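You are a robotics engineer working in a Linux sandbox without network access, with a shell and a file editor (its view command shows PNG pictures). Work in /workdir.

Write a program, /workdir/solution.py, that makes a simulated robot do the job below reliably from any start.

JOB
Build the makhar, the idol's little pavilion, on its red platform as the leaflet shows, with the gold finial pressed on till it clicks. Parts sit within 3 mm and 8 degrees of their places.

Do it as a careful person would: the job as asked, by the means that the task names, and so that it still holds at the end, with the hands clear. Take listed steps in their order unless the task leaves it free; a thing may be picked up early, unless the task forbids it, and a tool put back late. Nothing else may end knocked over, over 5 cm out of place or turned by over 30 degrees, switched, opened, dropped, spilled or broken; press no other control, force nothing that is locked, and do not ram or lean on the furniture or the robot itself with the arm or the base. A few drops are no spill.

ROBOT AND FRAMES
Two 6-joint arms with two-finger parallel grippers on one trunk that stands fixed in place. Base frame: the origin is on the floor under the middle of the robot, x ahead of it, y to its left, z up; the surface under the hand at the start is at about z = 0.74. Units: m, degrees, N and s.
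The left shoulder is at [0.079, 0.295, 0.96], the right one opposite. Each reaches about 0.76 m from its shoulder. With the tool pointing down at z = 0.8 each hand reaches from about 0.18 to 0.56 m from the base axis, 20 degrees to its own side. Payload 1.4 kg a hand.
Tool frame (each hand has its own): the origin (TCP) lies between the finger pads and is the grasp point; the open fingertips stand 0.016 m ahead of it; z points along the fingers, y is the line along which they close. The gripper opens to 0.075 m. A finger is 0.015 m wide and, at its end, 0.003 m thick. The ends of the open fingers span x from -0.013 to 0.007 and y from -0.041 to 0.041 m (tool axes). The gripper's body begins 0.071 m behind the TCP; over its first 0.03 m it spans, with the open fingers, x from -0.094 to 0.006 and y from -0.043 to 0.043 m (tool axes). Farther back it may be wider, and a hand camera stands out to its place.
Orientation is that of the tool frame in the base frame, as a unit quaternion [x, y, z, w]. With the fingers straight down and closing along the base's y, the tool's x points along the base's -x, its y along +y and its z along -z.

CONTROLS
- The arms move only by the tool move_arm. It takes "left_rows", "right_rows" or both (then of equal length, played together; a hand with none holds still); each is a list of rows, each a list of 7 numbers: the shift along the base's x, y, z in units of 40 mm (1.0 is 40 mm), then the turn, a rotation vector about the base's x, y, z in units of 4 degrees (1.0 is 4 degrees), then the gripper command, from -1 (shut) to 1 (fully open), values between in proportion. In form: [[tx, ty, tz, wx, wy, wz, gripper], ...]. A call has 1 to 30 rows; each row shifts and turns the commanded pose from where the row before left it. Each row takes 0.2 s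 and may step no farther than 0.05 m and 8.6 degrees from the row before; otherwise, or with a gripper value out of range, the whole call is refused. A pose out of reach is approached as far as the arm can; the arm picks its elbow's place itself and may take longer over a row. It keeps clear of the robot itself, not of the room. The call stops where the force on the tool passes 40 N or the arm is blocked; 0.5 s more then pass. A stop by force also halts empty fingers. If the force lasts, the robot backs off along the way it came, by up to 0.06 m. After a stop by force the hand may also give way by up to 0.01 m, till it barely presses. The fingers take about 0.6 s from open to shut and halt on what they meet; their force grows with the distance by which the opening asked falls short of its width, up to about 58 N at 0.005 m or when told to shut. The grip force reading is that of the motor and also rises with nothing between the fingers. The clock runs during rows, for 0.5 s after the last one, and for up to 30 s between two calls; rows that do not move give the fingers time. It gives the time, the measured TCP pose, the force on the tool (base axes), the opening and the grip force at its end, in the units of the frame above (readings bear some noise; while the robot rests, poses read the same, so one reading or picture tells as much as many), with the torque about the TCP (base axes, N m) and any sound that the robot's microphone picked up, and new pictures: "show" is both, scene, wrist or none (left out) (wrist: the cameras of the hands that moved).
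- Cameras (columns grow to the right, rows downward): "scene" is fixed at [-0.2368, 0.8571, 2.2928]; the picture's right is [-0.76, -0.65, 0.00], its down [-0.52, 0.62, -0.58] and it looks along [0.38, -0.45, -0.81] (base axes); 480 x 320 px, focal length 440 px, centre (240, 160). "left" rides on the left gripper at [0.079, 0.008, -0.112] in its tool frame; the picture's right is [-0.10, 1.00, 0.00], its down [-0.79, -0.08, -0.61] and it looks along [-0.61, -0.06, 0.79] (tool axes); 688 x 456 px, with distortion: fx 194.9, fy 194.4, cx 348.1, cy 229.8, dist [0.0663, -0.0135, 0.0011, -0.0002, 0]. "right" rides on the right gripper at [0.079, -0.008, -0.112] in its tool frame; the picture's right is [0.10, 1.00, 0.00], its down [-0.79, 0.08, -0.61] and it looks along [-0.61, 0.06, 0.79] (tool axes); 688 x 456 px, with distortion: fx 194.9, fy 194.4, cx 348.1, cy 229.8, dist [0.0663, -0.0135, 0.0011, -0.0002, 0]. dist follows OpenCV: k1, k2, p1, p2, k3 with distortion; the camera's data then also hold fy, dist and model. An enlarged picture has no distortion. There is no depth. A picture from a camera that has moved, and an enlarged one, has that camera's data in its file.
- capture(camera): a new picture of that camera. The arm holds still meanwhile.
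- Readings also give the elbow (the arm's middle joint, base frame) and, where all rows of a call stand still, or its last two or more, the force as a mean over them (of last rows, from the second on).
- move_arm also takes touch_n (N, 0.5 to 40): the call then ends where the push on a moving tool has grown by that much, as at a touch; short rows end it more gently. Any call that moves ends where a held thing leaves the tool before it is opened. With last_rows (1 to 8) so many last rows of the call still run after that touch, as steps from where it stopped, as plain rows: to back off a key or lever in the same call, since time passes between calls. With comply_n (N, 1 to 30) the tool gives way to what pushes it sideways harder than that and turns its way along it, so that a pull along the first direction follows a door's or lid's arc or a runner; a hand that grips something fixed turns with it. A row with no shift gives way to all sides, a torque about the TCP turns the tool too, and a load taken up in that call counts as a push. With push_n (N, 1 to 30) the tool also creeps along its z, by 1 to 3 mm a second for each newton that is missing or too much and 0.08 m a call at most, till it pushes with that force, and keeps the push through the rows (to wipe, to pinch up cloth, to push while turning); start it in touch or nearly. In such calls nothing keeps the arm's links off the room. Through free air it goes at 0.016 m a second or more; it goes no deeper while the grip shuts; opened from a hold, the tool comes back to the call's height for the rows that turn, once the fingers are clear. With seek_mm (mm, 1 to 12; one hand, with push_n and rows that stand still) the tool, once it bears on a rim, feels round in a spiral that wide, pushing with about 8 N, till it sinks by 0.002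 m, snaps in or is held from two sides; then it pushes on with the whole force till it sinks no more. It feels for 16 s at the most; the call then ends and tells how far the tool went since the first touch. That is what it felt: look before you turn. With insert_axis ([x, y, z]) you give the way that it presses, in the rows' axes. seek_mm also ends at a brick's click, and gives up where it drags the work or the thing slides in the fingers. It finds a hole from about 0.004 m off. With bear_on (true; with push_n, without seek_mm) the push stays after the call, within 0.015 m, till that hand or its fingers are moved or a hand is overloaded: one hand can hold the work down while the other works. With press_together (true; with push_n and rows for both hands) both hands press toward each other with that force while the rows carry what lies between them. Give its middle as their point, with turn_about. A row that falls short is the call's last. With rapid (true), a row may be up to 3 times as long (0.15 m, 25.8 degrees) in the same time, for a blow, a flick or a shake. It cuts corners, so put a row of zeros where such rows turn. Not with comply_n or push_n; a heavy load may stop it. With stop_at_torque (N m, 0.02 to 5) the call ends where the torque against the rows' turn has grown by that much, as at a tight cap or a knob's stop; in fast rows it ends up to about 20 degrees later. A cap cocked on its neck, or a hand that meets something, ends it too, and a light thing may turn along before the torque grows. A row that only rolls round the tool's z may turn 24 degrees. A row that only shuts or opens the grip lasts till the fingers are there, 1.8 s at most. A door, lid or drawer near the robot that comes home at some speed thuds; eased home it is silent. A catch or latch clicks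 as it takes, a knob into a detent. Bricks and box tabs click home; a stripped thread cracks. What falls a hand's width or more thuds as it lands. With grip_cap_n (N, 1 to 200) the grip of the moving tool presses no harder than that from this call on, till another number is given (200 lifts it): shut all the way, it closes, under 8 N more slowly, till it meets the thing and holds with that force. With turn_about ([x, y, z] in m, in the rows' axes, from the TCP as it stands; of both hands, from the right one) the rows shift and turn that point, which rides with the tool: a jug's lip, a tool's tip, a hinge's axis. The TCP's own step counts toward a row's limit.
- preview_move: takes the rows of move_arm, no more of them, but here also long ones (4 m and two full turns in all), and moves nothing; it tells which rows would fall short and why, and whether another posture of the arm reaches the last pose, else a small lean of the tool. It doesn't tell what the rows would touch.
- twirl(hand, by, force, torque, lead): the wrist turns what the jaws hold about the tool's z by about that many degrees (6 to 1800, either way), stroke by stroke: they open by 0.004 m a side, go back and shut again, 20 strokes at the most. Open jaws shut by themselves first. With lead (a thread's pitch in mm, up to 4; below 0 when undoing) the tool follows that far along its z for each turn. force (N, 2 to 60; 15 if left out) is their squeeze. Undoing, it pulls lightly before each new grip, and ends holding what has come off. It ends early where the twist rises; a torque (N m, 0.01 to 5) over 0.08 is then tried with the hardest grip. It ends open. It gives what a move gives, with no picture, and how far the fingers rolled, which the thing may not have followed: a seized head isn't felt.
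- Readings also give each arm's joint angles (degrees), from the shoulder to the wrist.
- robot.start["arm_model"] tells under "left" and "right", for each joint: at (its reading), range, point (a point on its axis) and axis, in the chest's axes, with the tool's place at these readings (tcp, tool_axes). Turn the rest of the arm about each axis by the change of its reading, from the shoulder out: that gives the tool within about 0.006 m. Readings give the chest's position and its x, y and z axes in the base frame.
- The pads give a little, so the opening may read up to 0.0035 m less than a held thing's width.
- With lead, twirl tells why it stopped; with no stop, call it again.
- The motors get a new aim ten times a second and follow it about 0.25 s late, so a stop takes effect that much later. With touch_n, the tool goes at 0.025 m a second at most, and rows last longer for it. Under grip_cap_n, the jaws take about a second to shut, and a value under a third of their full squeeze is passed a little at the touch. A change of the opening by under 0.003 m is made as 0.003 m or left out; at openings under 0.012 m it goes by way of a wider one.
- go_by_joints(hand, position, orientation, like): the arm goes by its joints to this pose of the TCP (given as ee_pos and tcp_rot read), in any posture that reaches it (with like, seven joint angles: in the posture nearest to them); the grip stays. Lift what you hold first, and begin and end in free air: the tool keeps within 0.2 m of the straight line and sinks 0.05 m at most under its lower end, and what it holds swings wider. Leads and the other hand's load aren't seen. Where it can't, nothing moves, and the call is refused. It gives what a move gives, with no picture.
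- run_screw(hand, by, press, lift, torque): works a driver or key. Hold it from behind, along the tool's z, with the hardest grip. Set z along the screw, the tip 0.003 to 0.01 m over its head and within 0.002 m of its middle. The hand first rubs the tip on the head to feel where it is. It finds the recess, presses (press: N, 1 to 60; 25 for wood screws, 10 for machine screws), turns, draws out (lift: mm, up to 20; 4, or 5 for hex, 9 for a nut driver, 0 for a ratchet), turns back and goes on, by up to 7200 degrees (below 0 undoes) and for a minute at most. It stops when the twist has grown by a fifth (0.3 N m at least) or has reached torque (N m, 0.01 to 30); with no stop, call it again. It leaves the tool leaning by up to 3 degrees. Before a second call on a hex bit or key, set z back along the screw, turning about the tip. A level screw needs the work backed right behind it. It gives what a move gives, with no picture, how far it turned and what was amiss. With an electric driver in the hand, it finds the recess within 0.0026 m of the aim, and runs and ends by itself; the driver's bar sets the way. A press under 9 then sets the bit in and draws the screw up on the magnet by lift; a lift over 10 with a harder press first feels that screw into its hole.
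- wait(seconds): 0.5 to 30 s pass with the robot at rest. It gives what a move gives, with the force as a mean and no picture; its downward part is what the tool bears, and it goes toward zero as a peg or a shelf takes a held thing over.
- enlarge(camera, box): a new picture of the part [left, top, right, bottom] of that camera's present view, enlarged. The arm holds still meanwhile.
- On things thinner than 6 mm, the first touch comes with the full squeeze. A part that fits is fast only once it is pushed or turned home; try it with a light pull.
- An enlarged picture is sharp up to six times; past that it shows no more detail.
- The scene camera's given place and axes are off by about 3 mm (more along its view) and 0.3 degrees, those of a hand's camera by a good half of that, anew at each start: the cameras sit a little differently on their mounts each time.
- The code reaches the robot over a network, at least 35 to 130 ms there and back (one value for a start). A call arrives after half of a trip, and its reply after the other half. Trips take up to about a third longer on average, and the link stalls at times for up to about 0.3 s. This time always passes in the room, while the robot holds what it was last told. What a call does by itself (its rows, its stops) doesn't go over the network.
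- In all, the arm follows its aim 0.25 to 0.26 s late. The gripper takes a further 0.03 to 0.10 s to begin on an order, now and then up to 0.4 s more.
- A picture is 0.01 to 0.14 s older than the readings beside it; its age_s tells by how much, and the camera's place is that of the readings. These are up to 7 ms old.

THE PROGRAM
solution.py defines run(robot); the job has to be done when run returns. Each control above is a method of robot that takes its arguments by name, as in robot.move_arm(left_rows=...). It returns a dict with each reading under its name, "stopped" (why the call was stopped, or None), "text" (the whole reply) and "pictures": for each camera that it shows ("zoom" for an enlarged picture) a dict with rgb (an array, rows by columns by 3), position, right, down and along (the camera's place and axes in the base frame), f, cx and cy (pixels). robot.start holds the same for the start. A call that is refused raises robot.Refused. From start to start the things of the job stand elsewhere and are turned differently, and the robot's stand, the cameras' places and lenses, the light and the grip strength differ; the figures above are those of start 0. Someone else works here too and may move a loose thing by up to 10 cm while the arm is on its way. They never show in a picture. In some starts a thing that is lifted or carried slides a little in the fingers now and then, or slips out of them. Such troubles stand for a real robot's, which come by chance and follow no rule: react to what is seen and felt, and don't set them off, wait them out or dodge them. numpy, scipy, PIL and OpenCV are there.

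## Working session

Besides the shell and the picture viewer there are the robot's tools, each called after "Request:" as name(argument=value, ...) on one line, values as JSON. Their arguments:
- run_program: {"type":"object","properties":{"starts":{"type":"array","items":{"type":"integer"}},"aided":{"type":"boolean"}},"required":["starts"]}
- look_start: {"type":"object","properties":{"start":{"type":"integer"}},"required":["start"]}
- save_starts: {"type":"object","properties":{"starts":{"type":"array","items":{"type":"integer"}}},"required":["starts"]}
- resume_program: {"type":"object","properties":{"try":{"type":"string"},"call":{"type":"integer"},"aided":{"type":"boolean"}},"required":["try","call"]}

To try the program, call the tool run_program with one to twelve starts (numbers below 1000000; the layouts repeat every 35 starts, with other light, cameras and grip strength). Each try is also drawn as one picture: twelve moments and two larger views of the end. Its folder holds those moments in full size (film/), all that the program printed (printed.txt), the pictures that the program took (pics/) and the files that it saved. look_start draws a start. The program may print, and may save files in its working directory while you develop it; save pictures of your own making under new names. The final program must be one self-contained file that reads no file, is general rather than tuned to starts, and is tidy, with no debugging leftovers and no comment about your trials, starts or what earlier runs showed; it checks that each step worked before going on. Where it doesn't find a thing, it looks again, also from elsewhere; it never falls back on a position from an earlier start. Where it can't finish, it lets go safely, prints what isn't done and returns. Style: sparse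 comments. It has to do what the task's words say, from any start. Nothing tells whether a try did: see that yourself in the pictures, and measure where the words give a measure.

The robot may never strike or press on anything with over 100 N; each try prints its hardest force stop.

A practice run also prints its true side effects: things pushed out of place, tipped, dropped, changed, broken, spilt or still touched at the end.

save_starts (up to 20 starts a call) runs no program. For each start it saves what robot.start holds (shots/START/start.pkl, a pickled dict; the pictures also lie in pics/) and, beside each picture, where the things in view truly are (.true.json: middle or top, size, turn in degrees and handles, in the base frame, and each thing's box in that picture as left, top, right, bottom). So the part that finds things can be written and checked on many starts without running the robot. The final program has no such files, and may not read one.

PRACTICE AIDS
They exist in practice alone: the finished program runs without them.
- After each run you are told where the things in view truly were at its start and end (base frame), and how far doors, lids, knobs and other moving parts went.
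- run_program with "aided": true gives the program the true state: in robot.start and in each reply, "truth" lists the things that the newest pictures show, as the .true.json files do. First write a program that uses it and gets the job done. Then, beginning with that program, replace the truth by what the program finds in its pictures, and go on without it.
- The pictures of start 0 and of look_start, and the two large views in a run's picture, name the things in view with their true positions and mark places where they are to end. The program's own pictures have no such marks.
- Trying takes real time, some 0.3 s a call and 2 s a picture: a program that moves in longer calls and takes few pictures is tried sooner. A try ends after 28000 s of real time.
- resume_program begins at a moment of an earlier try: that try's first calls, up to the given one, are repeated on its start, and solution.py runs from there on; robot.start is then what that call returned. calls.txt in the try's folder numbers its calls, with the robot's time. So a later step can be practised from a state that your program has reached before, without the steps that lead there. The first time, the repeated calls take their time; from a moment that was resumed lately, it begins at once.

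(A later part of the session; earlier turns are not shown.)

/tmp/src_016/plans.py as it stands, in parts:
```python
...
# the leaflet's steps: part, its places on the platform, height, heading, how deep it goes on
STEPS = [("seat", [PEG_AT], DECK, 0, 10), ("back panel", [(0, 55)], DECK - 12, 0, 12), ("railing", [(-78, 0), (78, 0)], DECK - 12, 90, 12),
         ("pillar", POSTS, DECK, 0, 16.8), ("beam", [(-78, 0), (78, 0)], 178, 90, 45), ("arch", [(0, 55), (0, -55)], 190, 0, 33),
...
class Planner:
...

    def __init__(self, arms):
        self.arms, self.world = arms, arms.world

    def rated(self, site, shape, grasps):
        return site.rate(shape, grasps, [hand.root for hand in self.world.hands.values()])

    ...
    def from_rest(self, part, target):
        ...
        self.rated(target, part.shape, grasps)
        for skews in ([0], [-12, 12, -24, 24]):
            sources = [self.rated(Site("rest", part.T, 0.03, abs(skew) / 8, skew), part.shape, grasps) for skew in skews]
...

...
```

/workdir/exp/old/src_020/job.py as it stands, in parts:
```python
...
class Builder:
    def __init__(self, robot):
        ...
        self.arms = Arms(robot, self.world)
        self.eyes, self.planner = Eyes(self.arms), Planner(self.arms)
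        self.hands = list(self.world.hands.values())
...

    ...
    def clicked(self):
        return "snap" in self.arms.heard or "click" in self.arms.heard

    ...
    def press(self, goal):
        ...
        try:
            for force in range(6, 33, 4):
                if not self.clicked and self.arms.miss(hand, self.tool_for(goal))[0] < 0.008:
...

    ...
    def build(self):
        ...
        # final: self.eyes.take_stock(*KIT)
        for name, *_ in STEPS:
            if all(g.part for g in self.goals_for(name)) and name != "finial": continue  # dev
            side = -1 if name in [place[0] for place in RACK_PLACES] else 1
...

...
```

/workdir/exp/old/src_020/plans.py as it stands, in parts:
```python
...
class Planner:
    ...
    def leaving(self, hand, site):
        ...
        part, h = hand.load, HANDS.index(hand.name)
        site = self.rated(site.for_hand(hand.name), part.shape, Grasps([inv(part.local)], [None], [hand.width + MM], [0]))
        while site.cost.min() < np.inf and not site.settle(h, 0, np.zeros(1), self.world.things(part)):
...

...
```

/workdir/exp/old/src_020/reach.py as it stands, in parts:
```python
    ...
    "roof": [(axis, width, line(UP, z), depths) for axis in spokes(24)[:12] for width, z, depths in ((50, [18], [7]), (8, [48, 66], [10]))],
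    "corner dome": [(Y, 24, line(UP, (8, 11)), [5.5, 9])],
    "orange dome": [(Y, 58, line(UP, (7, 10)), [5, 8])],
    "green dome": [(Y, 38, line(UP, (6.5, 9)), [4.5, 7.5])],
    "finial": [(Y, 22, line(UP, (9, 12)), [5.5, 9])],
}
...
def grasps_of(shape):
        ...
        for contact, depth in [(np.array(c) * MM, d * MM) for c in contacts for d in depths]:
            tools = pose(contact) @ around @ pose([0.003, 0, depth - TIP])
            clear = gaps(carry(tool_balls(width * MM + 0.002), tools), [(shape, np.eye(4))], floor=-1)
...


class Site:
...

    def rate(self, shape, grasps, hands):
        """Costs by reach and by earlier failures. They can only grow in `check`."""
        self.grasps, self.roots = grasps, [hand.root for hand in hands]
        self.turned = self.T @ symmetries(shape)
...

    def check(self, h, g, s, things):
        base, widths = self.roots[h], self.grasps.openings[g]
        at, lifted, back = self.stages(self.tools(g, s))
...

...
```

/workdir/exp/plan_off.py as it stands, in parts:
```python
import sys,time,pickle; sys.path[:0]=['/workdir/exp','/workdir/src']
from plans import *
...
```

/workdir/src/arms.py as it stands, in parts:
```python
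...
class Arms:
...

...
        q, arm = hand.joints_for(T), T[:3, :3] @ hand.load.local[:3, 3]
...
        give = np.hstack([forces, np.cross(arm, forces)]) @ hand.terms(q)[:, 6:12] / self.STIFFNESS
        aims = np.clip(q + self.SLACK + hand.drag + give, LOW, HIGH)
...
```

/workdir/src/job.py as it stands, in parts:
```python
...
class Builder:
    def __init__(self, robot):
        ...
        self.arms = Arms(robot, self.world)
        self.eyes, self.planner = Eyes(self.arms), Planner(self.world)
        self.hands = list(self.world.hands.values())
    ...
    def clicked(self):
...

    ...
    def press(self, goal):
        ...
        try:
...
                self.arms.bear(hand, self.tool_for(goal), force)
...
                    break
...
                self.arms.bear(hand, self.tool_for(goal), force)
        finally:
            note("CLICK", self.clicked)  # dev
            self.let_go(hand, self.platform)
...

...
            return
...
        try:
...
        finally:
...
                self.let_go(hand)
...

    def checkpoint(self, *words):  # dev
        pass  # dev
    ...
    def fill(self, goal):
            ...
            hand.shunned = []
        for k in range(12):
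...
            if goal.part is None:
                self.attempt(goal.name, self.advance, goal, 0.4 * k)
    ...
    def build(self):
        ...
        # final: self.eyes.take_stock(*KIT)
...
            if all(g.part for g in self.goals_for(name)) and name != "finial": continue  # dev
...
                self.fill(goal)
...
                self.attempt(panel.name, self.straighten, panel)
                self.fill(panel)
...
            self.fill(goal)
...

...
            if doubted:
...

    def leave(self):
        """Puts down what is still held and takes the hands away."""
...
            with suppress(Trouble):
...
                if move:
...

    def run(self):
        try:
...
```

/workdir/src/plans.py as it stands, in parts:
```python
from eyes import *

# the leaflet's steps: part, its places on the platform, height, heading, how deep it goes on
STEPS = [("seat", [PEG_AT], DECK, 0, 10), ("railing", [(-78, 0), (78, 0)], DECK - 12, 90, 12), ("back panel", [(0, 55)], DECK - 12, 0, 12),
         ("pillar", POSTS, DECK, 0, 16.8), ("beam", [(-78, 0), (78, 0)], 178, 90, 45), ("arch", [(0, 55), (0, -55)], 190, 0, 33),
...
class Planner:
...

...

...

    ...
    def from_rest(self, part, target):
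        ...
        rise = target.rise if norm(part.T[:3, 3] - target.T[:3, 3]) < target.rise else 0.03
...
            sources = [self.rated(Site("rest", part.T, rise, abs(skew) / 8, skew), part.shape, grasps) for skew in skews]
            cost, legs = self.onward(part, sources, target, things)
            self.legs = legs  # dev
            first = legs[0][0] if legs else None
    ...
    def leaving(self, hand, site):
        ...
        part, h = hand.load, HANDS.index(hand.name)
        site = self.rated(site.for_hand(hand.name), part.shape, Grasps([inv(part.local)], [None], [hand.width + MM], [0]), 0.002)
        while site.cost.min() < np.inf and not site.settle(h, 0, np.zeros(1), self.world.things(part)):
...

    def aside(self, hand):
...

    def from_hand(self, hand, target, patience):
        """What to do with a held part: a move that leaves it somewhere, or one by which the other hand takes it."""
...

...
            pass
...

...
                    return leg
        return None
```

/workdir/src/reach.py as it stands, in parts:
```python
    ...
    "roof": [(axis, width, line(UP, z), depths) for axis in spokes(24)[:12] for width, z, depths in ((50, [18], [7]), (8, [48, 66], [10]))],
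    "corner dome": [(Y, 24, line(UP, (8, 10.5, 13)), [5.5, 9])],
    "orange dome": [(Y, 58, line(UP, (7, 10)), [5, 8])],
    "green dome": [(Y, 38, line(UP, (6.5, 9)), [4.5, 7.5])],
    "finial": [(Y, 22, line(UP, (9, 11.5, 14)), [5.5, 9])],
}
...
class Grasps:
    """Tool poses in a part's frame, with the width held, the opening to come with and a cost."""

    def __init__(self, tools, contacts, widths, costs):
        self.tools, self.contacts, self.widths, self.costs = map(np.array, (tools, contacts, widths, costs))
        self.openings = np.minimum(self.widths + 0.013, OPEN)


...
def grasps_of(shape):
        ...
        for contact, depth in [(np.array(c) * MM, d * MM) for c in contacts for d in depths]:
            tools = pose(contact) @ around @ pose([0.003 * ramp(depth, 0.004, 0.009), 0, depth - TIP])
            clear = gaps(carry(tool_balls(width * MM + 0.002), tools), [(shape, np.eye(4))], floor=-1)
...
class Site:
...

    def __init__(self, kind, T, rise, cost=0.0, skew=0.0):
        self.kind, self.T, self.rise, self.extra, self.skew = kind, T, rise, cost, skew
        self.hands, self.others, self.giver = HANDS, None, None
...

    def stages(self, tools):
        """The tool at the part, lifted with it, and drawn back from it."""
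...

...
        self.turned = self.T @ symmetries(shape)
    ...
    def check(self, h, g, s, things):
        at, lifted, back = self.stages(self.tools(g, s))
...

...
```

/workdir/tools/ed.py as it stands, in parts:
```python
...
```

View /tmp/a.png

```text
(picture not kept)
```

```bash
cd /workdir; export OPENBLAS_NUM_THREADS=1; cp -r src exp/old/src_020; python - <<'E'
import sys; sys.path.insert(0,'tools')
from ed import *
# order within the leaflet's step 3
sub('plans','''("back panel", [(0, 55)], DECK - 12, 0, 12), ("railing", [(-78, 0), (78, 0)], DECK - 12, 90, 12),''','''("railing", [(-78, 0), (78, 0)], DECK - 12, 90, 12), ("back panel", [(0, 55)], DECK - 12, 0, 12),''')
# grasps
sub('reach','"corner dome": [(Y, 24, line(UP, (8, 11)), [5.5, 9])]','"corner dome": [(Y, 24, line(UP, (8, 10.5, 13)), [5.5, 9])]')
sub('reach','"finial": [(Y, 22, line(UP, (9, 12)), [5.5, 9])]','"finial": [(Y, 22, line(UP, (9, 11.5, 14)), [5.5, 9])]')
sub('reach','pose([0.003, 0, depth - TIP])','pose([0.003 * ramp(depth, 0.004, 0.009), 0, depth - TIP])')
sub('reach','''    def rate(self, shape, grasps, hands):
        """Costs by reach and by earlier failures. They can only grow in `check`."""
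        self.grasps, self.roots = grasps, [hand.root for hand in hands]''','''    def rate(self, shape, grasps, hands, ease):
        """Costs by reach and by earlier failures. They can only grow in `check`, whose margins shrink by `ease`."""
        self.grasps, self.roots, self.ease = grasps, [hand.root for hand in hands], ease''')
between('reach','        base, widths = self.roots[h], self.grasps.openings[g]','        self.checked[h, g, s] = True','''        at, lifted, back = self.stages(self.tools(g, s))
        q = joints(self.roots[h], np.stack([at, (at + back) / 2, back, at, (at + lifted) / 2, lifted]))
        widths = np.repeat([self.grasps.openings[g], self.grasps.widths[g] - MM], 3, 0)
        gap = gaps(arm_balls(self.roots[h], np.nan_to_num(q), tool_balls(widths)), things, self.others).min(0)
        tips, rest = gap[:, TIPS].min(1), np.delete(gap, TIPS, 1).min(1)
        cost = 2.2 * ramp(tips, 0.0035, -0.002) + 1.5 * ramp(rest, 0.012, 0.001) ** 2
        self.cost[h, g, s] += np.where((tips > 0.0004 - self.ease) & (rest > 0.001 - self.ease), cost, np.inf)
''')
sub('plans','''    def __init__(self, arms):
        self.arms, self.world = arms, arms.world

    def rated(self, site, shape, grasps):
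        return site.rate(shape, grasps, list(self.world.hands.values()))''','''    def __init__(self, world):
        self.world, self.ease = world, 0.0

    def rated(self, site, shape, grasps, ease=0.0):
        return site.rate(shape, grasps, list(self.world.hands.values()), self.ease + ease)''')
sub('plans','''        for skews in ([0], [-12, 12, -24, 24]):''','''        socketed = part.parent is not None and part.T[2, 2] > 0.98
        for skews in [[0]] + [[-12, 12, -24, 24]] * (not socketed):''')
sub('plans','''Grasps([inv(part.local)], [None], [hand.width + MM], [0]))''','''Grasps([inv(part.local)], [None], [hand.width + MM], [0]), 0.002)''')
between('plans','    def aside(self, hand):','    def from_hand(','''    def aside(self, hand):
        """A move that lays the held part down: in a steady pose, or else just as it hangs."""
        part, anyhow = hand.load, []
        balls = np.vstack([tool_balls(hand.width), carry(part_balls(part.shape), part.local)])
        for spot, lean in [(spot, lean) for spot in self.clearings(part) for lean in range(-30, 60, 15)]:
            tool = tool_pose(spot, np.arctan2(*(spot - hand.base)[1::-1]), rad(lean))
            middle, lowest = apply(tool @ part.local, part.shape.centre), (carry(balls, tool) @ [0, 0, 1, -1]).min()
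            anyhow.append(Site("table", shifted(tool @ part.local, spot - [*middle[:2], lowest - MM]), 0.03, 10 + 300 * (middle[2] - lowest)))
        ways = [(cost + site.extra, move) for site in self.stops(part) + anyhow for cost, move in [self.leaving(hand, site)] if cost < np.inf]
        return min(ways, key=lambda way: way[0], default=(0, None))[1]

''')
open('src/plans.py','a').write('''
    def rehearse(self, goals, platform, T, wanted):
        """What the wanted goals would cost if all were filled in order, with the platform at T."""
        saved, costs = [(body, body.parent, body.local) for body in self.world.bodies], []
        spare, platform.local = sorted(self.world.bodies, key=lambda body: -body.T[2, 2].round(1)), T
        for goal in goals:
            for part in [body for body in spare if body.name == goal.name][:1]:
                if goal in wanted:
                    costs.append((goal, min(self.from_rest(part, self.target(goal, T))[0] - 5 * (part.T[2, 2] < 0.98), 20)))
                spare.remove(part)
                part.parent, part.local = None, T @ goal.local
        for body, body.parent, body.local in saved:
            pass
        return dict(costs)

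    def towing(self, goals, platform):
        """If some part is hard to reach, the two moves that slide the platform to a better place near by."""
        now, things = self.rehearse(goals, platform, platform.T, goals), self.world.things(platform)
        hard, options = [goal for goal in now if now[goal] > 4.5], []
        self.now = now  # dev
        balls, grasps = carry(part_balls(platform.shape), platform.T), grasps_of(platform.shape)
        need = np.minimum(gaps(balls, things, floor=0) - MM, 0.006)
        for way in spokes(12) if hard else ():
            free = np.cumprod([(gaps(balls + np.r_[d * way, 0], things, floor=0) > need).all() for d in np.arange(1, 11) * 0.004]).sum()
            if free > 2:
                T = shifted(platform.T, 0.004 * free * way)
                options.append((sum(self.rehearse(goals, platform, T, hard).values()), T))
        self.options = options  # dev
        for cost, T in sorted(options, key=lambda option: option[0])[:3]:
            if cost < sum(map(now.get, hard)) - 3 and sum(self.rehearse(goals, platform, T, goals).values()) < sum(now.values()) - 3:
                for leg in cheapest_chain([[self.rated(Site("table", at, 0), platform.shape, grasps)] for at in (platform.T, T)], things)[1]:
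                    return leg
        return None
''')
# arms: force in any direction
between('arms','    def bear(self','        give = ','''    def bear(self, hand, T, force, stir=0.0, way=-UP):
        """Aims so far beyond the tool pose T that the held part presses on with a force, stirring it sideways."""
        q, arm = hand.joints_for(T), T[:3, :3] @ hand.load.local[:3, 3]
        forces = stir * np.vstack([spokes(5), spokes(5)[::-1], 0 * UP])[0 if stir else -1:] + force * way
''')
sub('job','Eyes(self.arms), Planner(self.arms)','Eyes(self.arms), Planner(self.world)')
sub('job','''        return "snap" in self.arms.heard or "click" in self.arms.heard''','''        """Whether the catch was heard to take, and not to let go since."""
        return any(sound in self.arms.heard.split("pop")[-1] for sound in ("snap", "click"))''')
between('job','''            for force in range(6, 33, 4):''','''        finally:
            note("CLICK"''','''            for force in range(6, 34, 3):
                self.arms.bear(hand, self.tool_for(goal), force)
                if self.clicked or self.arms.miss(hand, self.tool_for(goal))[0] > 0.008:
                    break
            for force in (0.5 * force, 2):
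                self.arms.bear(hand, self.tool_for(goal), force)
''')
sub('job','''    def checkpoint(self, *words):  # dev''','''    def make_room(self):
        """Slides the bare platform a few centimetres by its peg, if a part couldn't be reached otherwise."""
        platform, arms = self.platform, self.arms
        leg = self.planner.towing(self.goals, platform)
        note("REHEARSE", [(g.name[:3], round(float(c), 1)) for g, c in self.planner.now.items() if c > 2], leg and leg[1].T[:3, 3] - platform.T[:3, 3])  # dev
        if leg is None:
            return
        hand = self.world.hands[leg[0].hand]
        try:
            self.pick(platform, leg[0])
            target = shifted(hand.T, (leg[1].T - platform.T)[:3, 3] * [1, 1, 0])
            for force in range(2, 10):
                way = (target - hand.T)[:3, 3] * [1, 1, 0]
                if way @ unit((leg[1].T - leg[0].T)[:3, 3]) > 0.002:
                    arms.bear(hand, target, force, way=unit(way))
        finally:
            if hand.load:
                self.let_go(hand)
            level = pose([*platform.T[:2, 3], TABLE], yaw=np.arctan2(platform.T[1, 0], platform.T[0, 0]))
            self.world.put(platform, level, loose([5, 5, 0.2], [0.1, 0.1, 4]))
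        self.eyes.look(hand, platform)
        self.eyes.look(self.eyes.approach(platform), platform)

    def checkpoint(self, *words):  # dev''')
sub('job','''        for k in range(12):
            if goal.part is None:''','''        for k in range(12):
            self.planner.ease = 0.003 * ramp(k, 1, 7)
            if goal.part is None:''')
between('job','''        for name, *_ in STEPS:
            if all(''','''    def run(self):''','''        order, racked = [step[0] for step in STEPS], [place[0] for place in RACK_PLACES]
        self.goals.sort(key=lambda g: (order.index(g.name), (self.platform.T @ g.local)[:2, 3] @ [-1, -0.3 if g.name in racked else 0.3]))
        if not self.goals[0].part: self.checkpoint("room"); self.attempt("platform", self.make_room)  # dev
        # final: self.attempt("platform", self.make_room)
        for name in order:
            if all(g.part for g in self.goals_for(name)) and name != "finial": continue  # dev
            for goal in self.goals_for(name):
                self.fill(goal)
            for panel in self.goals_for("back panel") * (name in ("back panel", "pillar")):
                self.attempt(panel.name, self.straighten, panel)
                self.fill(panel)
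        for goal in self.astray():
            if goal.name not in ("corner dome", "finial"):
                raise Trouble(f"the {goal.name} no longer sits right")
            self.recover(goal.name)
            self.fill(goal)
        self.fill(self.goals[-1])

    def astray(self):
        """Looks the finished pavilion over. Returns the goals whose parts are no longer in place."""
        doubted = self.goals
        for elevation in (30, 15, 40):
            if doubted:
                hand = self.eyes.approach(doubted[len(doubted) // 2].part, elevation, 0.27)
                self.eyes.look(hand, self.platform)
                for goal in doubted:
                    self.eyes.look(hand, goal.part)
                doubted = [goal for goal in doubted if not self.sits(goal.part, goal)]
                note("FINAL", [(g.name, g.part.misses, offset(g.part.shape, g.part.T, self.seat(g))) for g in doubted])  # dev
        for goal in doubted:
            goal.part.placed, goal.part = False, None
        return doubted

    def leave(self):
        """Puts down what is still held and takes the hands away."""
        self.planner.ease = 0.003
        for hand in self.hands * 3:
            with suppress(Trouble):
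                move = hand.load and not self.arms.dropped(hand) and self.planner.aside(hand)
                if move:
                    hand.shunned.append(move.tool)
                    self.put_down(hand, move)
        for hand in self.hands * 2:
            with suppress(Trouble):
                hand.load = None if self.arms.dropped(hand) else hand.load
                self.arms.park(hand)

''')
E
sed -i 's/P=Planner(A)/P=Planner(W)/' exp/plan_off.py
cat > exp/tow_off.py <<'E'
import sys; sys.path.insert(0,'/workdir/exp')
from plan_off import *
import cp
for st in sys.argv[1:]:
    if ':' in st: W=cp.load(*st.split(':')).world
    else: W,A=world(int(st))
    P=Planner(W); plat=W.named('platform')[0]; t=time.time()
    goals=[Goal(name, at, *rest) for name, places, *rest in STEPS for at in places]
    order, racked = [step[0] for step in STEPS], [place[0] for place in RACK_PLACES]
    goals.sort(key=lambda g: (order.index(g.name), (plat.T @ g.local)[:2, 3] @ [-1, -0.3 if g.name in racked else 0.3]))
    leg=P.towing(goals,plat)
    print(st,'%ds'%(time.time()-t),[(g.name[:3],round(float(c),1)) for g,c in P.now.items() if c>2],[(round(float(c),1),*((T-plat.T)[:2,3]*1000).round().tolist()) for c,T in P.options])
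    if leg: print('   ->',leg[0].hand,lean(leg[0].tool),((leg[1].T-plat.T)[:2,3]*1000).round(),[(g.name[:3],round(float(c),1)) for g,c in P.rehearse(goals,plat,leg[1].T,goals).items() if c>2],flush=True)
E
(timeout 500 python exp/tow_off.py 0 5 9 12 19 20 020_start8:96 > /tmp/p1.txt 2>&1 &) ; timeout 500 python exp/tow_off.py 6 10 15 25 31 32 > /tmp/p2.txt 2>&1; sleep 20; cat /tmp/p1.txt /tmp/p2.txt
```

```text
0 3s [] []
5 1s [] []
9 22s [('bea', 5.0), ('fin', 3.2)] [(5.1, 40.0, 0.0), (5.2, 31.0, 18.0), (2.9, 10.0, 17.0), (5.1, 0.0, 16.0), (5.2, -10.0, 17.0), (5.1, -31.0, 18.0), (5.1, -40.0, 0.0), (4.8, -35.0, -20.0), (4.7, -20.0, -35.0), (4.7, 0.0, -36.0), (4.7, 20.0, -35.0), (4.7, 35.0, -20.0)]
12 20s [('arc', 5.2)] [(5.3, 40.0, 0.0), (5.3, 35.0, 20.0), (5.2, 12.0, 21.0), (5.2, 0.0, 20.0), (5.2, -12.0, 21.0), (2.8, -35.0, 20.0), (2.4, -40.0, 0.0), (3.0, -24.0, -14.0), (5.2, -8.0, -14.0), (5.2, 0.0, -12.0), (5.2, 8.0, -14.0), (5.2, 21.0, -12.0)]
19 4s [('cor', 2.7), ('gre', 3.3)] []
20 22s [('bac', 20.0), ('arc', 7.0), ('arc', 5.1)] [(33.1, 40.0, 0.0), (33.2, 35.0, 20.0), (33.3, 14.0, 24.0), (32.6, 0.0, 24.0), (29.9, -14.0, 24.0), (28.7, -35.0, 20.0), (8.4, -40.0, 0.0), (7.9, -35.0, -20.0), (31.4, -12.0, -21.0), (31.9, 0.0, -20.0), (32.1, 12.0, -21.0), (32.1, 35.0, -20.0)]
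   -> left 22 [-35. -20.] [('bac', 2.2), ('arc', 4.4)]
020_start8:96 12s [('bac', 5.2), ('arc', 6.2)] [(26.2, 40.0, 0.0), (26.2, 35.0, 20.0), (26.2, 10.0, 17.0), (26.2, 0.0, 16.0), (11.3, -10.0, 17.0), (10.2, -31.0, 18.0), (9.4, -40.0, 0.0), (9.2, -35.0, -20.0), (10.2, -16.0, -28.0), (10.9, 0.0, -28.0), (11.6, 16.0, -28.0), (26.2, 35.0, -20.0)]
6 41s [('fin', 20.0)] [(20.0, 40.0, 0.0), (20.0, -40.0, 0.0), (20.0, -28.0, -16.0), (20.0, -10.0, -17.0), (20.0, 0.0, -16.0), (20.0, 10.0, -17.0), (20.0, 28.0, -16.0)]
10 36s [('fin', 20.0)] [(20.0, 12.0, 0.0), (20.0, -40.0, 0.0), (0.9, -35.0, -20.0), (0.8, -12.0, -21.0), (0.9, 0.0, -20.0), (1.0, 12.0, -21.0), (1.4, 35.0, -20.0)]
   -> right 15 [-12. -21.] []
15 1s [] []
25 20s [('arc', 4.9)] [(6.5, 40.0, 0.0), (5.8, 21.0, 12.0), (5.1, 6.0, 10.0), (5.0, 0.0, 12.0), (2.6, -6.0, 10.0), (2.0, -21.0, 12.0), (1.4, -32.0, 0.0), (1.2, -31.0, -18.0), (1.5, -20.0, -35.0), (2.3, 0.0, -40.0), (5.2, 20.0, -35.0), (6.0, 35.0, -20.0)]
31 1s [('cor', 2.9)] []
32 1s [] []
```

```bash
cd /workdir; export OPENBLAS_NUM_THREADS=1; python - <<'E'
import sys; sys.path.insert(0,'tools')
from ed import *
sub('reach','''    """Tool poses in a part's frame, with the width held, the opening to come with and a cost."""''','''    """Tool poses in a part's frame, with the spot and the width held and a cost."""''')
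sub('reach','''        self.openings = np.minimum(self.widths + 0.013, OPEN)
''','')
sub('reach','''    def __init__(self, kind, T, rise, cost=0.0, skew=0.0):
        self.kind, self.T, self.rise, self.extra, self.skew = kind, T, rise, cost, skew''','''    def __init__(self, kind, T, rise, cost=0.0, skew=0.0, gape=0.013):
        self.kind, self.T, self.rise, self.extra, self.skew, self.gape = kind, T, rise, cost, skew, gape''')
sub('reach','''    def stages(self, tools):''','''    def opening(self, g):
        return np.minimum(self.grasps.widths[g] + self.gape, OPEN)

    def stages(self, tools):''')
sub('reach','self.grasps.openings[g]','self.opening(g)')
sub('reach','site.grasps.openings[g]','site.opening(g)')
between('plans','        socketed = part.parent','            cost, legs = self.onward(part, sources, target, things)\n','''        skews = [0] if part.parent and part.T[2, 2] > 0.98 else [0, -12, 12, -24, 24]
        for ways in ([(0, 0, 0.013)], [(abs(skew) / 8 + extra, skew, gape) for skew in skews for extra, gape in ((0, 0.013), (1, 0.007))]):
            sources = [self.rated(Site("rest", part.T, rise, *way), part.shape, grasps) for way in ways]
''')
between('plans','    def rehearse(','    def towing(','''    def rehearse(self, goals, T, wanted):
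        """What the wanted goals would cost if all were filled in order with the platform at T, and the arms a little shorter."""
        world, costs = deepcopy(self.world, {id(shape): shape for shape in SHAPES.values()}), {}
        world.named("platform")[0].local = T
        for hand in world.hands.values():
            hand.base = hand.base - 0.012 * X
        for goal in goals:
            for part in sorted([b for b in world.named(goal.name) if not b.placed], key=lambda b: b.T[2, 2] < 0.98)[:1]:
                if goal in wanted:
                    costs[goal] = min(Planner(world).from_rest(part, self.target(goal, T))[0] - 4 * (part.T[2, 2] < 0.98), 20)
                part.parent, part.local, part.placed = None, T @ goal.local, True
        return costs

''')
sub('plans','self.rehearse(goals, platform, ','self.rehearse(goals, ',0)
sub('plans','now[goal] > 4.5]','now[goal] > 6.5]')
sub('plans','from eyes import *\n','from eyes import *\nfrom copy import deepcopy\n')
sub('exp/tow_off.py','P.rehearse(goals,plat,','P.rehearse(goals,')
E
(timeout 500 python exp/tow_off.py 0 5 9 12 19 20 020_start8:96 15 25 31 32 > /tmp/p1.txt 2>&1 &) ; timeout 500 python exp/tow_off.py 6 10  > /tmp/p2.txt 2>&1; sleep 20; cat /tmp/p1.txt /tmp/p2.txt
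```

```text
0 3s [('arc', 2.3)] []
5 1s [] []
9 7s [('bea', 5.1), ('arc', 2.0), ('fin', 4.5)] []
12 7s [('arc', 5.6), ('cor', 3.4)] []
19 3s [('arc', 2.7), ('cor', 3.3), ('gre', 3.3)] []
20 16s [('bac', 20.0), ('arc', 6.9), ('arc', 5.2), ('cor', 4.6)] [(26.9, 40.0, 0.0), (26.9, 35.0, 20.0), (26.9, 14.0, 24.0), (26.9, 0.0, 24.0), (26.9, -14.0, 24.0), (27.0, -35.0, 20.0), (27.0, -40.0, 0.0), (10.8, -35.0, -20.0), (26.9, -12.0, -21.0), (26.9, 0.0, -20.0), (26.9, 12.0, -21.0), (26.9, 35.0, -20.0)]
   -> left 22 [-35. -20.] [('bac', 3.9), ('arc', 6.9), ('cor', 4.5)]
020_start8:96 11s [('bac', 20.0), ('arc', 6.5), ('cor', 20.0)] [(40.0, 40.0, 0.0), (40.0, 35.0, 20.0), (40.0, 10.0, 17.0), (22.6, 0.0, 16.0), (22.1, -10.0, 17.0), (6.0, -31.0, 18.0), (5.6, -40.0, 0.0), (5.9, -35.0, -20.0), (9.5, -16.0, -28.0), (25.2, 0.0, -28.0), (40.0, 16.0, -28.0), (40.0, 35.0, -20.0)]
   -> left 22 [-40.   0.] [('bac', 3.9), ('arc', 6.6)]
15 1s [] []
25 1s [('arc', 6.0)] []
31 1s [('cor', 3.0)] []
32 1s [] []
6 39s [('fin', 20.0)] [(2.7, 40.0, 0.0), (20.0, -40.0, 0.0), (-1.5, -28.0, -16.0), (-1.5, -10.0, -17.0), (-1.5, 0.0, -16.0), (-1.5, 10.0, -17.0), (-1.4, 28.0, -16.0)]
   -> right 15 [ 10. -17.] [('cor', 2.5)]
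10 51s [('arc', 3.2), ('fin', 20.0)] [(20.0, 12.0, 0.0), (20.0, -40.0, 0.0), (1.9, -35.0, -20.0), (1.8, -12.0, -21.0), (1.8, 0.0, -20.0), (2.1, 12.0, -21.0), (2.3, 35.0, -20.0)]
   -> right 15 [  0. -20.] [('arc', 3.2)]
```

```bash
cd /workdir
rm -rf runs/016_* runs/017_* runs/015_* 2>/dev/null; python -c "import sys; sys.path.insert(0,'src'); import job"
```

```text
(no output)
```

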